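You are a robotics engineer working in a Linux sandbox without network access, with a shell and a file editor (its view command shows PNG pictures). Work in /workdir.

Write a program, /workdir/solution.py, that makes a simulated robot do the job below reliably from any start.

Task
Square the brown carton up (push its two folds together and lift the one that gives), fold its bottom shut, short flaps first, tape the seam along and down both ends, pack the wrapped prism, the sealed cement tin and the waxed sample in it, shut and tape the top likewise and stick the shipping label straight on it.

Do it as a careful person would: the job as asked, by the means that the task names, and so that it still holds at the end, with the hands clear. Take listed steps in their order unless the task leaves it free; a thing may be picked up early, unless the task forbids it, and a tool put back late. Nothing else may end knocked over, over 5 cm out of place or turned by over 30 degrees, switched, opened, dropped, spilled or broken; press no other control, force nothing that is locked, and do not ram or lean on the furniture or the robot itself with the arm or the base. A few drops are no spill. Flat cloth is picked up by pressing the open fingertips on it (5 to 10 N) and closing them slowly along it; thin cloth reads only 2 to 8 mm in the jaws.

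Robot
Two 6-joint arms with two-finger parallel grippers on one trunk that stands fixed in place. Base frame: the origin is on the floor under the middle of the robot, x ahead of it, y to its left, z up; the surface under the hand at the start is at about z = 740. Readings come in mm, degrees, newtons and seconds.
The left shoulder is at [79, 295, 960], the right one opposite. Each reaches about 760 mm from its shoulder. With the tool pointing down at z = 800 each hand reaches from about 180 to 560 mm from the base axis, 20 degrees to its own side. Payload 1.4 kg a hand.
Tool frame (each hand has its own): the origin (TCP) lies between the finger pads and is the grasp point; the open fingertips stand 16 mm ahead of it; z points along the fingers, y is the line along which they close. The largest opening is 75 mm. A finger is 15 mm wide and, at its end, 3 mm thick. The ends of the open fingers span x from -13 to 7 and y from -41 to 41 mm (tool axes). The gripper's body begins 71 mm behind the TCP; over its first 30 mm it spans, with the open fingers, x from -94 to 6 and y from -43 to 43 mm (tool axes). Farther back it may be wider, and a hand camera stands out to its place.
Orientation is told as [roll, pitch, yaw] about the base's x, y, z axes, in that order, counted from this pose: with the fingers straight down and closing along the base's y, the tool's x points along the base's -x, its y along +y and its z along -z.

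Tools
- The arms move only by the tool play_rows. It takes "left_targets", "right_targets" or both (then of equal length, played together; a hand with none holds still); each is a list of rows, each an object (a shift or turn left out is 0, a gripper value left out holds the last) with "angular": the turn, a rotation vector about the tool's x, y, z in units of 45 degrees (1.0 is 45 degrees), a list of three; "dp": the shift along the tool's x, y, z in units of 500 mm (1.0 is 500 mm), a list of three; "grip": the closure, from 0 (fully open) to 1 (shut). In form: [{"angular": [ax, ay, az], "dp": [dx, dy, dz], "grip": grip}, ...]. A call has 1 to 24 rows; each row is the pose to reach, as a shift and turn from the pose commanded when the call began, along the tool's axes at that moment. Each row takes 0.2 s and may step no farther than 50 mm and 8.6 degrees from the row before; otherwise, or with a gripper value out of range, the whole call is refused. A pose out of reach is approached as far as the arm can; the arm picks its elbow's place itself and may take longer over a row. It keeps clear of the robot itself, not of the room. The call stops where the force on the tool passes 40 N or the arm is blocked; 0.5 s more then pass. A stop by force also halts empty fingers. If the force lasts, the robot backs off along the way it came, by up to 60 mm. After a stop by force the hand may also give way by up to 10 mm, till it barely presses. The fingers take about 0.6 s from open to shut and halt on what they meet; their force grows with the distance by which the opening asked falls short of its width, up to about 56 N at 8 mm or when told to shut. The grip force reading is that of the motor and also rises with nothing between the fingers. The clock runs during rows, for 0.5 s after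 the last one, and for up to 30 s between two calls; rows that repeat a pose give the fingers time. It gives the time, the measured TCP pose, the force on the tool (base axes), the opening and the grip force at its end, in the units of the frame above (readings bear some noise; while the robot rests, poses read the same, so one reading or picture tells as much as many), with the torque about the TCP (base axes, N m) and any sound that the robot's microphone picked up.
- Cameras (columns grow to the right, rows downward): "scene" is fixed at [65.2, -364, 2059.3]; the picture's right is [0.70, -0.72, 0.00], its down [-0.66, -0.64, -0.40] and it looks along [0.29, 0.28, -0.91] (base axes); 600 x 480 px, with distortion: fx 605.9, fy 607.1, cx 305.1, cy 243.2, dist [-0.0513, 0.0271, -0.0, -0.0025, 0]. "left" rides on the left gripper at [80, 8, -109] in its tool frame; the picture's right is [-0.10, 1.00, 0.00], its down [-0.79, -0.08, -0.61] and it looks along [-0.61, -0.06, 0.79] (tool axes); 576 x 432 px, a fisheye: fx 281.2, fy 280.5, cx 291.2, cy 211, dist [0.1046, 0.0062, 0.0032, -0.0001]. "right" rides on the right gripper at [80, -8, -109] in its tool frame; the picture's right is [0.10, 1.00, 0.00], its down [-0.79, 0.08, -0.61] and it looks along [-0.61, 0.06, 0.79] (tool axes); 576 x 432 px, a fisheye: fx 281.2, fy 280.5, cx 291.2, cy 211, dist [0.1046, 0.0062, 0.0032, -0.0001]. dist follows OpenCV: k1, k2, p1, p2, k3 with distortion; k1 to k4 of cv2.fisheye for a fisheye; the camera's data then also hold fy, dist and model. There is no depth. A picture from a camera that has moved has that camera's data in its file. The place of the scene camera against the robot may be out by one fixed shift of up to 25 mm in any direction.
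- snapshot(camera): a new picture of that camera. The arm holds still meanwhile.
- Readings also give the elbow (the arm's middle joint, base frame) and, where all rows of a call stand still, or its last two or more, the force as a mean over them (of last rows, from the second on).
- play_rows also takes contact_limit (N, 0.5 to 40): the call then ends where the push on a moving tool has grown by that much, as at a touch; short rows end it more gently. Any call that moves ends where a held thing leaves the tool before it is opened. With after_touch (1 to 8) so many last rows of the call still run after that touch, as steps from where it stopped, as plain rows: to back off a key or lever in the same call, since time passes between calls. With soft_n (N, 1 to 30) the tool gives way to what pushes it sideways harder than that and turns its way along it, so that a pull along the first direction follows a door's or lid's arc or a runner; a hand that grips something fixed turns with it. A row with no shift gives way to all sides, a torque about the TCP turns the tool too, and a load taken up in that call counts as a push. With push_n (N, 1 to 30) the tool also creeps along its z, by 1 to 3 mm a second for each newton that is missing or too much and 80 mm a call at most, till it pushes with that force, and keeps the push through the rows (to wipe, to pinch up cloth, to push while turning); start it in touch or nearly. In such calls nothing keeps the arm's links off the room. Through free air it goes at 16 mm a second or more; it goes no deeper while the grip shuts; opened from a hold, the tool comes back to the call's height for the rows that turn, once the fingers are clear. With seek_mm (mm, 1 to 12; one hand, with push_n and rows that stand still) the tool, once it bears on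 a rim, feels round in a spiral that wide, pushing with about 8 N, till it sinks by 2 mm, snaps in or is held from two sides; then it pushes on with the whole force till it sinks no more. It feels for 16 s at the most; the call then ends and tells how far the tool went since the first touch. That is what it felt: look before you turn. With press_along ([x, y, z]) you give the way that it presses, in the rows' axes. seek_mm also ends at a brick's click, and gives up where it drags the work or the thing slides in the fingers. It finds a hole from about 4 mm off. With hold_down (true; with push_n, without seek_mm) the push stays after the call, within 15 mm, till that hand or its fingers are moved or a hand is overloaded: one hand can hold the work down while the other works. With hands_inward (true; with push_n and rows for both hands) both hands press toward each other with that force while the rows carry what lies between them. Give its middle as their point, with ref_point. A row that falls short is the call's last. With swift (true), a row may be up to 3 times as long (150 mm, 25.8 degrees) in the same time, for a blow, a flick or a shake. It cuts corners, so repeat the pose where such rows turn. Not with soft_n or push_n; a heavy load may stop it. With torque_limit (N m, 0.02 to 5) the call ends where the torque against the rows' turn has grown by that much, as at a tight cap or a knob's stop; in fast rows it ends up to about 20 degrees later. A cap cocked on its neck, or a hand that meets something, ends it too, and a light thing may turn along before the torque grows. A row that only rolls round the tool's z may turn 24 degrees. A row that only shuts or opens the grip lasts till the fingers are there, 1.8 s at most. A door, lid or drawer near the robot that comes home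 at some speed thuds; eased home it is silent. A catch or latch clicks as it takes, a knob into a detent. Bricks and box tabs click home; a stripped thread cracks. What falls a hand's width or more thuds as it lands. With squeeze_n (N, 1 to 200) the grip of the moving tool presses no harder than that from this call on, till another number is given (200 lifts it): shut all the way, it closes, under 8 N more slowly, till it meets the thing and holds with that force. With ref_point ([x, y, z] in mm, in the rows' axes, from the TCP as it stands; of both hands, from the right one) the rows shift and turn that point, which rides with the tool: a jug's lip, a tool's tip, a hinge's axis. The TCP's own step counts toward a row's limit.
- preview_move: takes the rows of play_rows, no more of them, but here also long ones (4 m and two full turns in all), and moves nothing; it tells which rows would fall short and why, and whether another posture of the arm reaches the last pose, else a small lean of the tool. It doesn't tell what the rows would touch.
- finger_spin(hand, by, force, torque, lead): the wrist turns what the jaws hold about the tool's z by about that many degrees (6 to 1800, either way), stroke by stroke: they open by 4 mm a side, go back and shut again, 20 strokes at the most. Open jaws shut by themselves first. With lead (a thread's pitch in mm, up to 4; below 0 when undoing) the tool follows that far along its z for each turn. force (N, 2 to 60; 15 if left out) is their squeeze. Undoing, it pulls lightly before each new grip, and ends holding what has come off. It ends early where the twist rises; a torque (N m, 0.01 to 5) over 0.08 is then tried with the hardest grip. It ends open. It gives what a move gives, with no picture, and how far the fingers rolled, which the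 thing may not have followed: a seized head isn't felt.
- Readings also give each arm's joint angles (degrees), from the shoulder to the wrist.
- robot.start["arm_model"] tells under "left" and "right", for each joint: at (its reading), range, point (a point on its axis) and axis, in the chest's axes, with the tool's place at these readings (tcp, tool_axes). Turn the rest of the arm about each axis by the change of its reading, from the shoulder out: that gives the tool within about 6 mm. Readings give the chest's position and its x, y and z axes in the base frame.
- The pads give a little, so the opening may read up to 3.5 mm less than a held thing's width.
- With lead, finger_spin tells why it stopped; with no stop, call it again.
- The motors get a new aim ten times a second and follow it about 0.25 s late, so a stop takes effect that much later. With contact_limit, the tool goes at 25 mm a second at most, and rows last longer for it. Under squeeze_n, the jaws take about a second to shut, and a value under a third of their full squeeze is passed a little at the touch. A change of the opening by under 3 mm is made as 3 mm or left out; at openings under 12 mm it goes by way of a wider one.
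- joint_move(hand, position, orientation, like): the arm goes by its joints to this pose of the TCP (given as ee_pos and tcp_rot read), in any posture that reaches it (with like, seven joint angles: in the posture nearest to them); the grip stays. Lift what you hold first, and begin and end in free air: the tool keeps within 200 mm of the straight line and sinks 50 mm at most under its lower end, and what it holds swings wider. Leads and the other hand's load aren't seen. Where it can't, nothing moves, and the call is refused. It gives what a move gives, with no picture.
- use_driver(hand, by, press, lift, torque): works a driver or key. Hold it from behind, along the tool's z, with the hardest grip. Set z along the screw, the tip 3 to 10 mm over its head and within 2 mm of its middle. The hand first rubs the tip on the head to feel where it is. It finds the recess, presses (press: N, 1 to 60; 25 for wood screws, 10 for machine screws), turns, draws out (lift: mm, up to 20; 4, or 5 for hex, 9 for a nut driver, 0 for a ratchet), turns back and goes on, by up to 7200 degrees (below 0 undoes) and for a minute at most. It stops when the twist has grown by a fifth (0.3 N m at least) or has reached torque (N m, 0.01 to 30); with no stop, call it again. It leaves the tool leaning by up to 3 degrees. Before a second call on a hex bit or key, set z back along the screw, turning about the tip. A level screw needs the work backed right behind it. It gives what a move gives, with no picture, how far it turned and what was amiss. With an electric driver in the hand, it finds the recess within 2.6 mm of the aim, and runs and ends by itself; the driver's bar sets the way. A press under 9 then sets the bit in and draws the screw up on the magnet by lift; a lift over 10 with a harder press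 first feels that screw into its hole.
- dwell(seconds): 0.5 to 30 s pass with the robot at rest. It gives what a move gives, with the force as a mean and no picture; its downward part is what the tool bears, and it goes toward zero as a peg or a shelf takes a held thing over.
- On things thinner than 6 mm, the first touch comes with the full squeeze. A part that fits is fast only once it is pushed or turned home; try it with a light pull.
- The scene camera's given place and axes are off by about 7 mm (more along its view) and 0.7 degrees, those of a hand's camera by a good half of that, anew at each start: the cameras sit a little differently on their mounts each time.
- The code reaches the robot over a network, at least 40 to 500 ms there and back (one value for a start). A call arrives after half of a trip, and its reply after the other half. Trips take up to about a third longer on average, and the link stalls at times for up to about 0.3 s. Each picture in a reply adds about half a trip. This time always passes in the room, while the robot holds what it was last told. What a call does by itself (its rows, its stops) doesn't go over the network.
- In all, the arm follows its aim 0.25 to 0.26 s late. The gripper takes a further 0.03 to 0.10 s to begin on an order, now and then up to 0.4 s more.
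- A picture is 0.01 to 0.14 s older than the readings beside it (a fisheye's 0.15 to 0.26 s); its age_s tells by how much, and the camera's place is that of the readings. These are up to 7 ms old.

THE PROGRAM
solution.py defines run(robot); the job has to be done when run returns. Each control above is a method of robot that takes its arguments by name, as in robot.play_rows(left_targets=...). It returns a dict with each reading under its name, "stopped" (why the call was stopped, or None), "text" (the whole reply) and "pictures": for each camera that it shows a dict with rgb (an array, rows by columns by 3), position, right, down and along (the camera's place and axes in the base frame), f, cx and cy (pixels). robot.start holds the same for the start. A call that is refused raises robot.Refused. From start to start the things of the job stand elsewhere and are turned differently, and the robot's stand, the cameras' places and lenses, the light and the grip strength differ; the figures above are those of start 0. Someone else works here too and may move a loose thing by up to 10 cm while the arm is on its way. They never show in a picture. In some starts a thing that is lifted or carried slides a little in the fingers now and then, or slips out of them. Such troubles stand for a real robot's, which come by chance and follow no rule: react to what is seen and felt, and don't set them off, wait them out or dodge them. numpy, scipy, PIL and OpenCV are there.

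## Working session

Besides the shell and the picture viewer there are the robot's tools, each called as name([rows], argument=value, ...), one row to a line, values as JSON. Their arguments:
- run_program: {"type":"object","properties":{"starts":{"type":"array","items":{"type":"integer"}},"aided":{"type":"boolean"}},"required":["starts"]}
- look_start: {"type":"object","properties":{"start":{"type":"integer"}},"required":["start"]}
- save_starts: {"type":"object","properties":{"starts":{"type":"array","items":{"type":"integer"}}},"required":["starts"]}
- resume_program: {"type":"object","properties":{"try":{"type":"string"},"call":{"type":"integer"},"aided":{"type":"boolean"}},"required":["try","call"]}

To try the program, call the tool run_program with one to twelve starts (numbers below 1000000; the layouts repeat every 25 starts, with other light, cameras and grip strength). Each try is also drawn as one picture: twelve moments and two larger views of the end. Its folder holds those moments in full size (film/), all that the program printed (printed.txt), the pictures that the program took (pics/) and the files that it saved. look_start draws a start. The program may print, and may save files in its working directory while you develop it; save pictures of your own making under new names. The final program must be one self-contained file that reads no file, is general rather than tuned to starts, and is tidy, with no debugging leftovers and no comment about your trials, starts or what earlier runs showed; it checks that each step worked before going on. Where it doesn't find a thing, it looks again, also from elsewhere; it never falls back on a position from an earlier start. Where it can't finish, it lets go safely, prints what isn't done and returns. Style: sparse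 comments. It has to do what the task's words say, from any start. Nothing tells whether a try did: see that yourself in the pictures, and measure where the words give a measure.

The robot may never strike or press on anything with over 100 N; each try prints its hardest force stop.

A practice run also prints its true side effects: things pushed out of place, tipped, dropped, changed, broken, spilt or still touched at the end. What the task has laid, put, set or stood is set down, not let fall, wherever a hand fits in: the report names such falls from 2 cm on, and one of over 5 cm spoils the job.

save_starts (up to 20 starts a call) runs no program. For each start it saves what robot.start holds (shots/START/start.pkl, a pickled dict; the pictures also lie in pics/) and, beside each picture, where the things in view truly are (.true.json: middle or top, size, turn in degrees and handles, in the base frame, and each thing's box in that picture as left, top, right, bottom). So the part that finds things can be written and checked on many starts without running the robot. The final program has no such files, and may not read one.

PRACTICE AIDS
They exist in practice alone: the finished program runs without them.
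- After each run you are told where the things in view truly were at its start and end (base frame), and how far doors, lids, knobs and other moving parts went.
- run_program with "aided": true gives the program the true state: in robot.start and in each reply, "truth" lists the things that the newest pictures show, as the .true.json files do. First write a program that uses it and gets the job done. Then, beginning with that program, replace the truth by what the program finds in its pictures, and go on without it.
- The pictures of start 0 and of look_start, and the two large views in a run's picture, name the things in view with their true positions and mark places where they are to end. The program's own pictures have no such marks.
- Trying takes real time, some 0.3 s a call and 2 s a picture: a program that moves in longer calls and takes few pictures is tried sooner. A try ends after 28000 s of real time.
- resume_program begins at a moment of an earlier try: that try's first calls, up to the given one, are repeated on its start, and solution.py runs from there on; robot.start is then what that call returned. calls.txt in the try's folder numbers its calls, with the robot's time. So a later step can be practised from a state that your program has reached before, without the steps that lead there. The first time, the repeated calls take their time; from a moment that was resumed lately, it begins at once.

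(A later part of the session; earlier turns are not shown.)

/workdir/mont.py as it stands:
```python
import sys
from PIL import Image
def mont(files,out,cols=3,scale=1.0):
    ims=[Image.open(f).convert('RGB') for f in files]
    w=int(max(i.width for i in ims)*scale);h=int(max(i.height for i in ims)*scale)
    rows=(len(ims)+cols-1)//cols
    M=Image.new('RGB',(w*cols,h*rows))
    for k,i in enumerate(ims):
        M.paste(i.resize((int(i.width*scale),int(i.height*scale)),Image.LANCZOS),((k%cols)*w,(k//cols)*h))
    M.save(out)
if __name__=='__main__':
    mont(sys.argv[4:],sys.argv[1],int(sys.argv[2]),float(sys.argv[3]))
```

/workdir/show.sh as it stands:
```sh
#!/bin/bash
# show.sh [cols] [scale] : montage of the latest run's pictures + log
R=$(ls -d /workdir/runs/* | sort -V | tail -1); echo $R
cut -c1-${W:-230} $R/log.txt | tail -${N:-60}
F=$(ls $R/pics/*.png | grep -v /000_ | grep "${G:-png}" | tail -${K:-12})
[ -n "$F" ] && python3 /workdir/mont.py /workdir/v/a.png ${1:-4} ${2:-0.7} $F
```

```bash
cd /workdir && K=18 ./show.sh 6 0.5
```

```text
/workdir/runs/094_start20
30 0 | 35: 2 -23 -35 F0 fl 77 76 -1 -1 | 45: 1 -23 -44 F2 fl 78 76 -1 -1 | 52: 1 -23 -47 F4 fl 80 77 -1 -1 
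45 0 | 25: 2 -23 -26 F1 fl 77 76 -1 -1 | 35: 2 -22 -29 F4 fl 80 77 -1 -1 | 45: 2 -22 -34 F7 fl 83 80 -1 -1 
60 0 | 15: 2 -24 -10 F4 fl 84 77 -1 -1 | 25: 2 -24 -14 F5 fl 87 80 -1 -1 | 35: 4 -24 -37 F-1 fl 105 98 -1 -1 
75 0 | 0: 6 -27 2 F2 fl 88 89 -1 -1 | 10: 6 -27 -6 F3 fl 95 95 -1 -1 | 20: 6 -27 -15 F3 fl 102 99 -1 -1 
45 8 | 25: 8 -25 -24 F1 fl 93 76 -1 -1 | 35: 8 -24 -34 F2 fl 97 76 -1 -1 | 45: 7 -23 -41 F2 fl 100 77 -1 -1 
75 8 | 0: 8 -26 1 F2 fl 90 76 -1 -1 | 10: 9 -26 -7 F3 fl 97 76 -1 -1 | 20: 10 -26 -15 F3 fl 104 82 -1 -1 
```

```bash
cd /workdir && wc -l src/*.py exp/lib.py
```

```text
  194 src/10_geom.py
   66 src/20_cam.py
   82 src/30_space.py
  373 src/40_rig.py
   81 src/45_choice.py
  166 src/50_sight.py
  299 src/60_work.py
  100 src/70_tape.py
   95 src/72_pack.py
  189 exp/lib.py
 1645 total
```

```bash
cd /workdir && cat src/10_geom.py src/20_cam.py src/30_space.py
```

```text
import functools
import itertools
import math
import re

import cv2
import numpy as np
from scipy.optimize import least_squares
from scipy.spatial.transform import Rotation

HANDS = ("left", "right")
SIDE = {"left": -1.0, "right": 1.0}
TABLE = 740.0
UP = np.array([0.0, 0.0, 1.0])
DOWN_AXES = np.diag([-1.0, 1.0, -1.0])
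LEVEL_AXES = np.array([[0.0, 0, 1], [0, 1, 0], [-1, 0, 0]])
JOINT_LOW = np.array([-148.0, -88, 15, -88, 2, -118])
JOINT_HIGH = np.array([173.0, 118, 175, 88, 178, 118])
UPPER_ARM, FOREARM, FORE_BEND = 264.0, math.hypot(245, 60), math.degrees(math.atan2(60, 245))
WRIST_LINK = 74.0
TCP_FROM_WRIST = np.array([44.0, 0.0, 166.3])


def vec(*a):
    return np.array(a, float)


def unit(v):
    v = np.asarray(v, float)
    return v / np.linalg.norm(v)


def norm(v):
    return float(np.linalg.norm(v))


def limited(v, most):
    return v * min(1, most / (norm(v) + 1e-9))


def sind(a):
    return math.sin(math.radians(a))


def cosd(a):
    return math.cos(math.radians(a))


def atan2d(y, x):
    return math.degrees(math.atan2(y, x))


def wrap(a, period=360.0):
    return (a + period / 2) % period - period / 2


def rx(a):
    c, s = cosd(a), sind(a)
    return np.array([[1, 0, 0], [0, c, -s], [0, s, c]])


def ry(a):
    c, s = cosd(a), sind(a)
    return np.array([[c, 0, s], [0, 1, 0], [-s, 0, c]])


def rz(a):
    c, s = cosd(a), sind(a)
    return np.array([[c, -s, 0], [s, c, 0], [0, 0, 1]])


def rotvec(r):
    return cv2.Rodrigues(np.radians(np.asarray(r, float)))[0]


def rotlog(R):
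    return Rotation.from_matrix(R).as_rotvec(degrees=True)


def pose(p=(0, 0, 0), R=None):
    T = np.eye(4)
    T[:3, 3] = p
    if R is not None:
        T[:3, :3] = R
    return T


def inv(T):
    return pose(-T[:3, :3].T @ T[:3, 3], T[:3, :3].T)


def apply(T, pts):
    return np.asarray(pts, float) @ T[:3, :3].T + T[:3, 3]


def shifted(T, d):
    return pose(T[:3, 3] + d, T[:3, :3])


def turned(T, R, about):
    about = np.asarray(about, float)
    return pose(about + R @ (T[:3, 3] - about), R @ T[:3, :3])


def axes(z, x=None, y=None):
    """Rotation whose z is given and whose x (or y) lies nearest to the given one."""
    z = unit(z)
    if x is None:
        x = np.cross(y, z)
    x = unit(np.asarray(x, float) - z * np.dot(x, z))
    return np.column_stack([x, np.cross(z, x), z])


def place(point, R, at=(0, 0, 0)):
    """Pose with axes R that brings its own point `at` to `point`."""
    return pose(np.asarray(point, float) - R @ np.asarray(at, float), R)


def blend(A, B, t):
    R = A[:3, :3] @ rotvec(t * rotlog(A[:3, :3].T @ B[:3, :3]))
    return pose(A[:3, 3] + t * (B[:3, 3] - A[:3, 3]), R)


def gap(A, B):
    return norm(A[:3, 3] - B[:3, 3]), norm(rotlog(A[:3, :3].T @ B[:3, :3]))


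def arm_base(hand):
    return vec(60, -300 * SIDE[hand], 960)


def arm_chain(hand, q):
    """Shoulder, elbow, wrist pitch point, wrist centre and the TCP's pose."""
    s = SIDE[hand]
    Y = rz(s * q[0])
    shoulder = arm_base(hand) + Y @ vec(20, 0, 0)
    elbow = shoulder + Y @ ry(q[1]) @ vec(0, 0, UPPER_ARM)
    pitch = elbow + Y @ ry(q[1] + q[2] - 90) @ vec(245, 0, 60)
    P = Y @ ry(q[1] + q[2] + q[3] - 90)
    wrist = pitch + P[:, 0] * WRIST_LINK
    R = P @ rz(-s * (q[4] - 90)) @ rx(s * q[5]) @ LEVEL_AXES
    return shoulder, elbow, pitch, wrist, pose(wrist + R @ TCP_FROM_WRIST, R)


def fk(hand, q):
    return arm_chain(hand, q)[4]


def ik(hand, T):
    """Joint angles for a pose, and the degrees to spare at the nearest limit (below 0: out of reach)."""
    s = SIDE[hand]
    R = T[:3, :3]
    w = T[:3, 3] - R @ TCP_FROM_WRIST - arm_base(hand)
    yaw = atan2d(w[1], w[0])
    M = rz(-yaw) @ R @ LEVEL_AXES.T
    swing = math.degrees(math.asin(max(-1.0, min(1.0, M[1, 0]))))
    pitch = wrap(atan2d(-M[2, 0], M[0, 0]) - 45) + 45
    roll = atan2d(-M[1, 2], M[1, 1])
    r = math.hypot(w[0], w[1]) - 20 - WRIST_LINK * cosd(pitch)
    z = w[2] + WRIST_LINK * sind(pitch)
    d = math.hypot(r, z)
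    c = (d * d - UPPER_ARM ** 2 - FOREARM ** 2) / (2 * UPPER_ARM * FOREARM)
    bend = math.degrees(math.acos(max(-1.0, min(1.0, c))))
    lean = atan2d(r, z) - atan2d(FOREARM * sind(bend), UPPER_ARM + FOREARM * cosd(bend))
    elbow = bend + FORE_BEND
    q = vec(s * yaw, lean, elbow, pitch + 90 - lean - elbow, 90 - s * swing, s * roll)
    spare = min((q - JOINT_LOW).min(), (JOINT_HIGH - q).min())
    if c > 1:
        spare = min(spare, UPPER_ARM + FOREARM - d - 1)
    return q, spare


def read_pose(reply, hand):
    r = reply[hand + "_tcp_rot"]
    return pose(reply[hand + "_ee_pos"], rz(r[2]) @ ry(r[1]) @ rx(r[0]) @ DOWN_AXES)


def read_joints(reply, hand):
    return np.delete(np.array(reply[hand + "_joint angles"], float), 2)


def told_angles(R):
    return Rotation.from_matrix(R @ DOWN_AXES).as_euler("xyz", degrees=True)


def jacobian(hand, q):
    """Motion of the TCP (m, rad) for a radian of each joint."""
    shoulder, elbow, pitch, wrist, T = arm_chain(hand, q)
    s = SIDE[hand]
    across = rz(s * q[0])[:, 1]
    over = np.cross(wrist - pitch, across) / WRIST_LINK
    points = np.array([arm_base(hand), shoulder, elbow, pitch, wrist, wrist])
    turns = np.array([s * UP, across, across, across, -s * over, s * T[:3, 2]])
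    return np.vstack([np.cross(turns, T[:3, 3] - points).T / 1000, turns.T])


class View:
    """One picture with its camera."""

    def __init__(self, pic):
        self.rgb = np.ascontiguousarray(pic["rgb"])
        R = np.column_stack([pic["right"], pic["down"], pic["along"]])
        self.told = pose(pic["position"], Rotation.from_matrix(R).as_matrix())
        self.T = self.told.copy()
        self.f = vec(pic["f"], pic.get("fy", pic["f"]))
        self.c = vec(pic["cx"], pic["cy"])
        self.k = np.zeros(5)
        self.k[:len(pic.get("dist", []))] = pic.get("dist", [])
        self.fisheye = pic.get("model") == "fisheye"
        self.h, self.w = self.rgb.shape[:2]

    def project(self, pts, T=None):
        T = self.T if T is None else T
        p = (np.asarray(pts, float) - T[:3, 3]) @ T[:3, :3]
        x, y, z = p[..., 0], p[..., 1], p[..., 2]
        k = self.k
        if self.fisheye:
            r = np.hypot(x, y) + 1e-9
            t = np.arctan2(r, z)
            t2 = t * t
            s = t * (1 + t2 * (k[0] + t2 * (k[1] + t2 * (k[2] + t2 * k[3])))) / r
            return np.stack([x * s, y * s], -1) * self.f + self.c
        z = np.maximum(z, 1.0)
        x, y = x / z, y / z
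        r2 = np.minimum(x * x + y * y, 2.0)
        s = 1 + r2 * (k[0] + r2 * (k[1] + r2 * k[4]))
        u = x * s + 2 * k[2] * x * y + k[3] * (r2 + 2 * x * x)
        v = y * s + k[2] * (r2 + 2 * y * y) + 2 * k[3] * x * y
        return np.stack([u, v], -1) * self.f + self.c

    def rays(self, px):
        d = ((np.asarray(px, float) - self.c) / self.f).reshape(-1, 1, 2)
        if self.fisheye:
            d = d[:, 0]
            r = np.hypot(d[:, 0], d[:, 1]) + 1e-9
            t, k = r.copy(), self.k
            for _ in range(12):
                t2 = t * t
                t = 0.5 * t + 0.5 * r / (1 + t2 * (k[0] + t2 * (k[1] + t2 * (k[2] + t2 * k[3]))))
            v = np.column_stack([d * (np.sin(t) / r)[:, None], np.cos(t)])
        else:
            v = np.column_stack([cv2.undistortPoints(d, np.eye(3), self.k)[:, 0], np.ones(len(d))])
            v /= np.linalg.norm(v, axis=1)[:, None]
        return (v @ self.T[:3, :3].T).reshape(np.shape(px)[:-1] + (3,))

    def on_level(self, px, z):
        v, o = self.rays(px), self.T[:3, 3]
        return o + v * ((z - o[2]) / np.minimum(v[..., 2], -1e-3))[..., None]

    def inside(self, px, margin=0):
        px = np.asarray(px)
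        return ((px[..., 0] >= margin) & (px[..., 0] <= self.w - 1 - margin)
                & (px[..., 1] >= margin) & (px[..., 1] <= self.h - 1 - margin))

    def sample(self, px, image=None):
        px = np.asarray(px, np.float32)
        flat = px.reshape(-1, px.shape[-2], 2)
        image = self.rgb if image is None else image
        out = cv2.remap(image, flat, None, cv2.INTER_LINEAR)
        return out.reshape(px.shape[:-1] + image.shape[2:])


# Finger cross-sections in tool axes: z, x from, x to, thickness.
FINGER = [(16, -11, 5, 3), (6, -14, 7, 5), (-6, -19, 7, 7), (-20, -28, 7, 12), (-35, -43, 7, 19),
          (-45, -58, 8, 31), (-55, -80, 8, 32), (-66, -80, 8, 32)]
SHUT_FINGERS = np.array([(max(x, -14), side * thick, z) for a, b in zip(FINGER[:5], FINGER[1:]) for z, *ends, thick in np.linspace(a, b, 8)
                         for x in ends for side in (-1, 1)])
TIP = vec(-3, 0, 16)
CAMERA_AT = {h: vec(80, -8 * SIDE[h], -109) for h in HANDS}


@functools.lru_cache(maxsize=None)
def hand_balls(hand, opening):
    """Balls (x, y, z, radius) that cover a gripper, in tool axes."""
    balls = []
    for z, x0, x1, thick in FINGER:
        for side in (-1, 1):
            for x in np.linspace(x0, x1, 2 + int((x1 - x0) / 25)):
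                balls.append((x, side * opening / 2, z, 0))
                balls.append((x, side * (opening / 2 + thick * (1 if x > -50 else 0.5)), z, 0))
    balls += [(x, y, -76, 7) for x in (-87, -65, -44, -22, -1) for y in (-38, -13, 13, 38)]
    balls += [(-80, y, -95, 13) for y in (-12, 12)]
    balls += [(-44, 0, z, 30) for z in (-105, -125, -145, -166, -180)]
    balls += [(x, CAMERA_AT[hand][1], -127, 7) for x in (-5, 15, 35, 55)]
    balls.append((*(CAMERA_AT[hand] + vec(5, 0, -13)), 16))
    return np.array(balls, float)


def arm_balls(hand, q):
    """Balls that cover the wrist and the links, in the base frame."""
    shoulder, elbow, pitch, wrist, _ = arm_chain(hand, q)
    across = rz(SIDE[hand] * q[0])[:, 1]
    ahead = (wrist - pitch) / WRIST_LINK
    over = np.cross(ahead, across)
    balls = [(*(wrist + over * 45), 34), (*(wrist + over * 65), 32), (*(wrist + over * 45 - ahead * 35), 34)]
    balls += [(*(pitch + across * s), 36) for s in (-14, 14)]
    crook = elbow + ry_about(across, q[1] + q[2] - 90) @ UP * 60
    balls += [(*(crook + (pitch - crook) * t), 34) for t in np.linspace(0, 0.86, 7)]
    balls += [(*(elbow + (pitch - elbow) * t), 64 - 22 * t) for t in (0, 0.25, 0.5, 0.75)]
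    balls += [(*(shoulder + (elbow - shoulder) * t), 46) for t in (0.5, 0.75)]
    return np.array(balls)


def ry_about(axis, angle):
    return rotvec(axis * angle)


class Box:
    def __init__(self, T, low, high, name=""):
        low, high = np.asarray(low, float), np.asarray(high, float)
        self.R, self.mid, self.half = T[:3, :3], apply(T, (low + high) / 2), np.abs(high - low) / 2
        self.name = name

    def distance(self, pts):
        d = np.abs((pts - self.mid) @ self.R) - self.half
        return np.linalg.norm(np.maximum(d, 0), axis=-1) + np.minimum(d.max(-1), 0)


class Drum:
    def __init__(self, xy, radius, top, name=""):
        self.xy, self.radius, self.top, self.name = np.asarray(xy, float)[:2], radius, top, name

    def distance(self, pts):
        a = np.linalg.norm(pts[..., :2] - self.xy, axis=-1) - self.radius
        b = pts[..., 2] - self.top
        return np.hypot(np.maximum(a, 0), np.maximum(b, 0)) + np.minimum(np.maximum(a, b), 0)


class Balls:
    def __init__(self, balls, name=""):
        self.balls, self.name = balls, name

    def distance(self, pts):
        return (np.linalg.norm(pts[..., None, :] - self.balls[:, :3], axis=-1) - self.balls[:, 3]).min(-1)


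def moved(T, balls):
    return np.column_stack([apply(T, balls[:, :3]), balls[:, 3]])


def room(balls, things):
    return min([float((t.distance(balls[:, :3]) - balls[:, 3]).min()) for t in things] + [999.0])
```

```bash
cd /workdir && cat src/40_rig.py src/45_choice.py
```

```text
class Trouble(Exception):
    pass


class Stopped(Trouble):
    pass


# Per joint: how far friction holds it behind its command, its droop, its play (degrees), its stiffness (N m / rad).
FRICTION = vec(0.38, 1.05, 0.95, 1.28, 1.12, 0.87)
DROOP = vec(0, 0.22, 0.2, 0.05, 0, 0)
PLAY = vec(0.17, 0.06, 0.03, 0.05, 0.08, 0.08)
STIFFNESS = vec(80, 80, 80, 10, 10, 10)
USUAL_POSTURE = vec(5, 15, 95, 70, 90, 0)
TRUNK = [Box(pose(), (-200, -400, 0), (124, 400, 900), "trunk"), Box(pose(), (-200, -400, 790), (167, 400, 878), "beam"),
         Drum((-20, 0), 60, 1700, "mast")]
PARK = {h: pose((300, -430 * SIDE[h], 1000), DOWN_AXES) for h in HANDS}
TABLE_TOP = Box(pose(), (0, -2000, 0), (2000, 2000, TABLE), "table")


def friction(q):
    return FRICTION + vec(0, 0.9 * sind(q[1]), 0, 0, 0, 0)


def between(A, B, mm=30.0, deg=5.0):
    d, a = gap(A, B)
    n = max(1, math.ceil(max(d / mm, a / deg)))
    return [blend(A, B, (k + 1) / n) for k in range(n)]


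def through(poses, mm=30.0, deg=5.0):
    return [T for A, B in zip(poses, poses[1:]) for T in between(A, B, mm, deg)]


class Arm:
    """State of one arm. Poses are true ones; `error` (joint offsets, base, camera mount) maps readings to them."""

    def __init__(self, hand, reply):
        self.hand = hand
        self.set_error(np.zeros(18))
        self.lean = np.zeros(6)
        self.read(reply)
        self.command = self.q.copy()
        self.aim = self.q.copy()
        self.sure = False
        self.load = None
        self.weight = None

    def set_error(self, error):
        self.error = error
        base = arm_base(self.hand)
        drift = (fk(self.hand, USUAL_POSTURE + error[:6]) - fk(self.hand, USUAL_POSTURE))[:3, 3]
        self.base = pose(base - drift + error[6:9], rotvec(error[9:12])) @ pose(-base)
        self.unbase = inv(self.base)
        self.mount = pose(error[12:15], rotvec(error[15:18]))

    def read(self, reply):
        h = self.hand
        self.told = read_pose(reply, h)
        self.q = read_joints(reply, h)
        finer = ik(h, self.told)[0]
        if np.abs(finer - self.q).max() < 0.4:
            self.q = finer
        self.force = np.array(reply.get(h + "_mean force", reply[h + "_force"]), float)
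        self.moment = np.array(reply[h + "_moment"], float)
        self.opening = reply[h + "_opening"]

    def at(self, q):
        return self.base @ fk(self.hand, q + self.error[:6])

    def solve(self, T):
        q, spare = ik(self.hand, self.unbase @ T)
        q = q - self.error[:6]
        return q, min(spare if q[2] < 20 else 99, (q - JOINT_LOW).min(), (JOINT_HIGH - q).min())

    @property
    def now(self):
        return self.at(self.q - PLAY * self.lean)

    @property
    def goal(self):
        return self.at(self.aim)

    def give(self, q):
        """How far (mm) the tool gives to a newton."""
        J = jacobian(self.hand, q)[:3]
        return 1000 * (J / STIFFNESS) @ J.T + 0.5 * np.eye(3)

    def force_for(self, shift):
        return np.linalg.solve(self.give(self.q), shift)

    def balls(self, q=None, opening=None, load=True):
        q = self.q if q is None else q
        tool = hand_balls(self.hand, round(self.opening if opening is None else opening))
        if load and self.load is not None:
            tool = np.vstack([tool, self.load])
        links = arm_balls(self.hand, q + self.error[:6])
        outward = np.minimum(np.linalg.norm(links[:, :2] - arm_base(self.hand)[:2], axis=1, keepdims=True) / 400, 1)
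        return np.vstack([moved(self.at(q), tool), links + (moved(self.base, links) - links) * outward])

    def bulk(self, q=None, opening=None):
        """A coarse cover, as an obstacle for the other arm."""
        q = self.q if q is None else q
        half = (self.opening if opening is None else opening) / 2
        fingers = np.array([(x, s * (half + y), z, r) for s in (-1, 1) for x, y, z, r in
                            ((-4, 0, 4, 13), (-10, 4, -20, 19), (-12, 12, -50, 27), (-50, 8, -55, 27))])
        rest = self.balls(q, opening)
        return Balls(np.vstack([moved(self.at(q), fingers), rest[rest[:, 3] > 0]]), self.hand + " arm")


class Rig:
    def __init__(self, robot):
        self.robot = robot
        self.arm = {h: Arm(h, robot.start) for h in HANDS}
        self.scene_error = pose()
        self.rng = np.random.default_rng(0)
        self.heard = []

    def call(self, name, **args):
        reply = getattr(self.robot, name)(**args)
        dev_reply(self, name, reply)  # dev
        for line in re.findall(r"heard: (.*)", reply["text"]):
            self.heard += line.split(", ")
        if "left_ee_pos" in reply:
            for arm in self.arm.values():
                arm.read(reply)
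        return reply

    def other(self, hand):
        return self.arm["left" if hand == "right" else "right"]

    def look(self, camera):
        view = View(self.call("snapshot", camera=camera)["pictures"][camera])
        view.camera = camera
        view.joints = {h: a.q - PLAY * a.lean for h, a in self.arm.items()}
        view.openings = {h: a.opening for h, a in self.arm.items()}
        if camera in HANDS:
            view.mount = inv(self.arm[camera].told) @ view.told
        self.aim_view(view)
        dev_view(self, view)  # dev
        return view

    def aim_view(self, view):
        if view.camera in HANDS:
            arm = self.arm[view.camera]
            view.T = arm.at(view.joints[view.camera]) @ view.mount @ arm.mount
        else:
            view.T = view.told @ self.scene_error

    def resync(self, hand):
        """Makes the commanded pose known again; needs free air."""
        arm = self.arm[hand]
        if arm.sure:
            return
        q = np.clip(arm.q, JOINT_LOW + 1, JOINT_HIGH - 1)
        T = fk(hand, q)
        try:
            self.call("joint_move", hand=hand, position=T[:3, 3].tolist(),
                      orientation=told_angles(T[:3, :3]).tolist(), like=np.insert(q, 2, 0).tolist())
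        except self.robot.Refused as why:
            log("resync refused", why); DEV["n"] += 1  # dev
            return
        arm.command, arm.aim, arm.lean, arm.sure = q, arm.q.copy(), np.zeros(6), True

    def commands(self, arm, joints, pushes, lean):
        """Commands that lead the joints by their friction and by the give under load."""
        out, last = [], arm.aim
        for q, push in zip(joints, pushes):
            lean = np.clip(lean + (q - last) / 0.15, -1, 1)
            last = q
            wrench = np.zeros(6)
            wrench[:len(push)] = push
            if arm.weight is not None:
                lift = UP * arm.weight[0]
                wrench += np.r_[lift, np.cross(fk(arm.hand, q)[:3, :3] @ arm.weight[1] / 1000, lift)]
            give = np.degrees(jacobian(arm.hand, q).T @ wrench / STIFFNESS) if wrench.any() else 0.0
            out.append((np.clip(q + lean * friction(q) - DROOP + give, JOINT_LOW + 0.5, JOINT_HIGH - 0.5), q, lean))
        return out

    def run(self, paths, grip=None, push=None, rest=1, **options):
        """Plays poses (or joint angles) for one or both hands."""
        count = max(len(p) for p in paths.values()) + rest

        def padded(items):
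            return list(items) + [items[-1]] * (count - len(items))

        plans, grips = {}, {}
        for h, path in paths.items():
            arm = self.arm[h]
            joints = [np.clip(p if np.ndim(p) == 1 else arm.solve(p)[0], JOINT_LOW, JOINT_HIGH) for p in path]
            dev_reach(arm, path)  # dev
            force = (push or {}).get(h, np.zeros(3))
            plans[h] = self.commands(arm, padded(joints), padded(force if isinstance(force, list) else [force]), arm.lean)
            value = (grip or {}).get(h)
            grips[h] = padded(value if isinstance(value, list) else [value])
        steps, last = [], {h: self.arm[h].command for h in paths}
        for k in range(count):
            gaps = [gap(fk(h, last[h]), fk(h, plans[h][k][0])) for h in paths]
            n = max(1, math.ceil(max(max(d / 46, a / 7.9) for d, a in gaps)))
            for i in range(1, n + 1):
                steps.append({h: (last[h] + (plans[h][k][0] - last[h]) * i / n, *plans[h][k][1:], grips[h][k])
                              for h in paths})
            last = {h: plans[h][k][0] for h in paths}
        size = math.ceil(len(steps) / math.ceil(len(steps) / 24))
        size = DEV.get("chunk") or size  # dev
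        while steps:
            stopped, done = self.play(steps[:size], options)
            if DEV.get("chunk"): DEV["trace"](self)  # dev
            if stopped and ("left the tool" not in stopped or any(self.arm[h].load is not None for h in paths)):
                raise Stopped(stopped)
            steps = steps[done:]

    def play(self, steps, options):
        args = {}
        for h in steps[0]:
            origin, rows = inv(fk(h, self.arm[h].command)), []
            for step in steps:
                D = origin @ fk(h, step[h][0])
                rows.append({"dp": (D[:3, 3] / 500).tolist(), "angular": (rotlog(D[:3, :3]) / 45).tolist()})
                if step[h][3] is not None:
                    rows[-1]["grip"] = float(step[h][3])
            args[h + "_targets"] = rows
        reply = self.call("play_rows", **args, **options)
        row = re.search(r"in row (\d+)", reply["stopped"] or "")
        for h in steps[0]:
            arm = self.arm[h]
            if reply["stopped"]:
                track = [arm.command] + [step[h][0] for step in steps]
                track = [a + (b - a) * t for a, b in zip(track, track[1:]) for t in np.linspace(0, 1, 9)]
                arm.sure = "now the measured one" in reply["text"]
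                arm.command = arm.q.copy() if arm.sure else min(track, key=lambda q: norm(fk(h, q)[:3, 3] - arm.told[:3, 3]))
                arm.aim, arm.lean = arm.q.copy(), np.zeros(6)
            else:
                arm.command, arm.aim, arm.lean = steps[-1][h][:3]
        dev_moved(self, list(steps[0]), reply)  # dev
        return reply["stopped"], max(1, int(row[1]) - 1) if row else len(steps)

    def go(self, hand, *poses, mm=30.0, deg=5.0, grip=None, push=None, **options):
        path = through([self.arm[hand].goal, *poses], mm, deg)
        self.run({hand: path}, {hand: grip}, None if push is None else {hand: push}, **options)

    def go_both(self, left, right, mm=30.0, deg=5.0, **options):
        ends = {"left": left, "right": right}
        n = max(len(between(self.arm[h].goal, ends[h], mm, deg)) for h in HANDS)
        self.run({h: [blend(self.arm[h].goal, ends[h], (k + 1) / n) for k in range(n)] for h in HANDS}, **options)

    def follow(self, paths, push, most, rows=3):
        """Plays paths against a load, adding up to `most` newtons to the expected push where a hand falls behind."""
        extra = {h: np.zeros(3) for h in paths}
        for k in range(0, max(map(len, paths.values())), rows):
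            self.run({h: path[k:k + rows] for h, path in paths.items()}, rest=0,
                     push={h: [force + extra[h] for force in push[h][k:k + rows]] for h in paths})
            for h in paths:
                extra[h] = limited(extra[h] + 0.7 * self.arm[h].force_for((self.arm[h].goal - self.arm[h].now)[:3, 3]), most)

    def trim(self, *hands, within=3.5, tries=2):
        """Nudges the joints that friction has left off their aim."""
        for _ in range(tries):
            step = {}
            for arm in (self.arm[h] for h in hands):
                if gap(arm.now, arm.goal)[0] > within:
                    miss, lead = arm.aim - arm.q + PLAY * arm.lean, arm.command - arm.q
                    way, off = np.sign(miss), np.abs(miss) > np.where(miss * arm.lean > 0, 0.1, 0.35)
                    command = arm.q + miss + way * np.maximum(way * lead, 0.85 * friction(arm.q) - way * DROOP)
                    step[arm.hand] = (np.where(off, command, arm.command), arm.aim, np.where(off, way, arm.lean), None)
            if not step:
                return
            self.play([step] * 2, {})

    def grip(self, hand, opening, squeeze=None, push=None):
        options = {} if squeeze is None else {"squeeze_n": squeeze}
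        self.run({hand: [self.arm[hand].aim]}, {hand: 1 - opening / 75}, push and {hand: vec(*push)}, 2, **options)

    def plan(self, hand, end, things, margin=20.0, opening=None):
        """A way for the joints from the present aim to `end` that keeps clear of the things."""
        arm = self.arm[hand]
        things = list(things) + TRUNK + [TABLE_TOP, self.other(hand).bulk()]
        ends = [arm.aim, end]

        def rooms(q):
            balls = arm.balls(q, opening)
            return np.array([room(balls, [t]) for t in things])

        tips = [arm.at(q) for q in ends]
        slack = [np.minimum(rooms(q) - 1.5, margin) for q in ends]

        def free(q):
            T = arm.at(q)
            need = np.full(len(things), margin)
            for tip, near in zip(tips, slack):
                need = np.minimum(need, near + 0.25 * norm(T[:3, 3] - tip[:3, 3]))
            return self.unfolded(hand, q) and (rooms(q) >= need).all()

        def clear(a, b):
            n = math.ceil(reach_of(b - a) / 14)
            order = sorted(range(1, n + 1), key=lambda k: -(k & -k))
            return all(free(a + (b - a) * k / n) for k in order)

        if clear(*ends):
            return ends
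        trees = [[(ends[0], None)], [(ends[1], None)]]
        low = np.maximum(np.minimum(*ends) - vec(30, 45, 40, 45, 35, 35), JOINT_LOW + 3)
        high = np.minimum(np.maximum(*ends) + vec(25, 15, 35, 35, 35, 35), JOINT_HIGH - 3)

        def grow(tree, target, limit):
            node = min(tree, key=lambda n: reach_of(n[0] - target))
            for _ in range(limit):
                far = reach_of(target - node[0])
                q = target if far < 60 else node[0] + (target - node[0]) * 60 / far
                if not clear(node[0], q):
                    break
                node = (q, node)
                tree.append(node)
                if far < 60:
                    return node, True
            return node, False

        for turn in range(900):
            side = turn % 2
            target = self.rng.uniform(low, high)
            if turn < 8:
                T = tips[side]
                target, spare = arm.solve(shifted(T, [UP * 90, -T[:3, 2] * 90, UP * 160, UP * 70 - T[:3, 2] * 110][turn // 2]))
                if spare < 1:
                    continue
            a, _ = grow(trees[side], target, 4)
            b, met = grow(trees[1 - side], a[0], 40)
            if met:
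                break
        else:
            return None
        halves = []
        for node in ((a, b) if side == 0 else (b, a)):
            halves.append([])
            while node is not None:
                halves[-1].append(node[0])
                node = node[1]
        way = halves[0][::-1] + halves[1][1:]
        for _ in range(40):
            i, j = sorted(self.rng.integers(0, len(way), 2))
            if j > i + 1 and clear(way[i], way[j]):
                way[i + 1:j] = []
        return way

    @staticmethod
    def unfolded(hand, q):
        """Whether the hand and its camera stay clear of their own arm."""
        shoulder, elbow, pitch, _, T = arm_chain(hand, q)
        links = np.array([a + (b - a) * t for a, b in ((shoulder - UP * 60, elbow), (elbow, pitch)) for t in (0, 0.2, 0.4, 0.6, 0.8)])
        ends = apply(T, [CAMERA_AT[hand], TIP])
        return np.linalg.norm(links[:, None] - ends, axis=-1).min() > 105

    def travel(self, hand, target, things, margin=20.0, opening=None, speed=1.0, rest=1):
        arm = self.arm[hand]
        end = target if np.ndim(target) == 1 else arm.solve(target)[0]
        widest = max(arm.opening, opening or 0)
        way = self.plan(hand, end, things, margin, widest) or self.plan(hand, end, things, margin / 3, widest)
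        if way is None:
            raise Trouble(f"no free way for the {hand} hand")
        path = []
        for a, b in zip(way, way[1:]):
            d, turn = np.sum([gap(fk(hand, a + (b - a) * t), fk(hand, a + (b - a) * (t + 0.25))) for t in (0, 0.25, 0.5, 0.75)], 0)
            n = max(1, math.ceil(max(d / 40, turn / 7, np.abs(b - a).max() / 8) / speed))
            path += [a + (b - a) * (k + 1) / n for k in range(n)] + [b]
        grip = None if opening is None else {hand: 1 - opening / 75}
        self.run({hand: path[:-1]}, grip, rest=rest)


def reach_of(dq):
    """Roughly how far (mm) a change of the joints moves the hand."""
    return norm(dq * vec(9, 9, 7, 4.5, 3.3, 2.2))


def strain(q, spare):
    """How awkward a posture is: near a limit, stretched out, or with the wrist's axes in line."""
    return max(0, 10 - spare) ** 2 / 4 + max(0, 62 - q[2]) ** 2 / 40 + max(0, abs(q[4] - 90) - 58) ** 2 / 20


def rank(rig, hand, options, things, opening, count=1, clear=15.0, least=2.0):
    """The best of the options (cost, poses, value). A pose may come with things of its own, which it may touch."""
    arm, ranked = rig.arm[hand], []
    for cost, steps, value in options:
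        steps = [step if isinstance(step, tuple) else (step, []) for step in steps]
        joints, worst = [], 0.0
        for T, _ in steps:
            q, spare = arm.solve(T)
            if spare < 2 or (joints and np.abs(q - joints[-1]).max() > 75):
                break
            joints.append(q)
            worst = max(worst, strain(q, spare))
        else:
            ranked.append((cost + worst, len(ranked), joints, steps, value))
    best = []
    for cost, _, joints, steps, value in sorted(ranked):
        if len(best) == count and cost >= best[-1][0]:
            break
        tight = clear
        for q, (T, touched) in zip(joints, steps):
            balls = arm.balls(q, opening)
            relief = np.maximum(0, clear + 2 - 0.13 * np.linalg.norm((balls[:, :3] - apply(T, TIP)) @ T[:3, ::2], axis=1))
            tight = min(tight, room(balls, list(things) + TRUNK), room(balls - np.outer(relief, (0, 0, 0, 1)), touched + [TABLE_TOP]))
            if tight < least or not rig.unfolded(hand, q):
                break
        else:
            best = sorted(best + [(cost + (clear - tight) ** 2 / 4, value, joints)], key=lambda b: b[0])[:count]
    return best


def choose(rig, hand, options, things, opening, **margins):
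    return (rank(rig, hand, options, things, opening, **margins) or [(math.inf, None)])[0][:2]


def in_step(a, b):
    return min(room(one.balls, [other]) for one, other in zip(a, b))


def choose_pair(rig, options, things, openings, apart=in_step):
    """The best options for both hands at once: they have to keep clear of each other, too."""
    found = [[(cost, value, [rig.arm[h].bulk(q, openings[h]) for q in joints])
              for cost, value, joints in rank(rig, h, options(h), things, openings[h], 12)] for h in HANDS]
    best = (math.inf, None)
    for a in found[0]:
        for b in found[1]:
            if a[0] + b[0] < best[0]:
                tight = apart(a[2], b[2])
                cost = a[0] + b[0] + max(0, 25 - tight) ** 2 / 20
                if tight > 0 and cost < best[0]:
                    best = (cost, {"left": a[1], "right": b[1]})
    return best


def tip_on(point, R, toward, opening=0.0):
    """Pose whose fingertips' middle lies over `point`, their foremost corner in the plane there."""
    lead = np.abs(toward @ R[:, :2]) @ (8, opening / 2 + 3)
    return place(point - toward * lead, R, TIP)


def leaning(rng, direction, most, least=0.0):
    """A random tool orientation within so many degrees of a direction."""
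    slant = math.sqrt(rng.uniform(least ** 2, most ** 2))
    return axes(direction, x=(0.3, 0.5, 0.7)) @ rz(rng.uniform(0, 360)) @ ry(slant) @ rz(rng.uniform(0, 360))


def search(rng, cost, start, spread, tries):
    """A random descent on cost(x), which gives (cost, value)."""
    x, best = np.array(start, float), cost(np.array(start, float))
    for k in range(tries):
        y = x + rng.normal(0, spread) * (1 - 0.8 * k / tries) * (rng.random(len(x)) < 0.7)
        found = cost(y)
        if found[0] < best[0]:
            x, best = y, found
    return best
```

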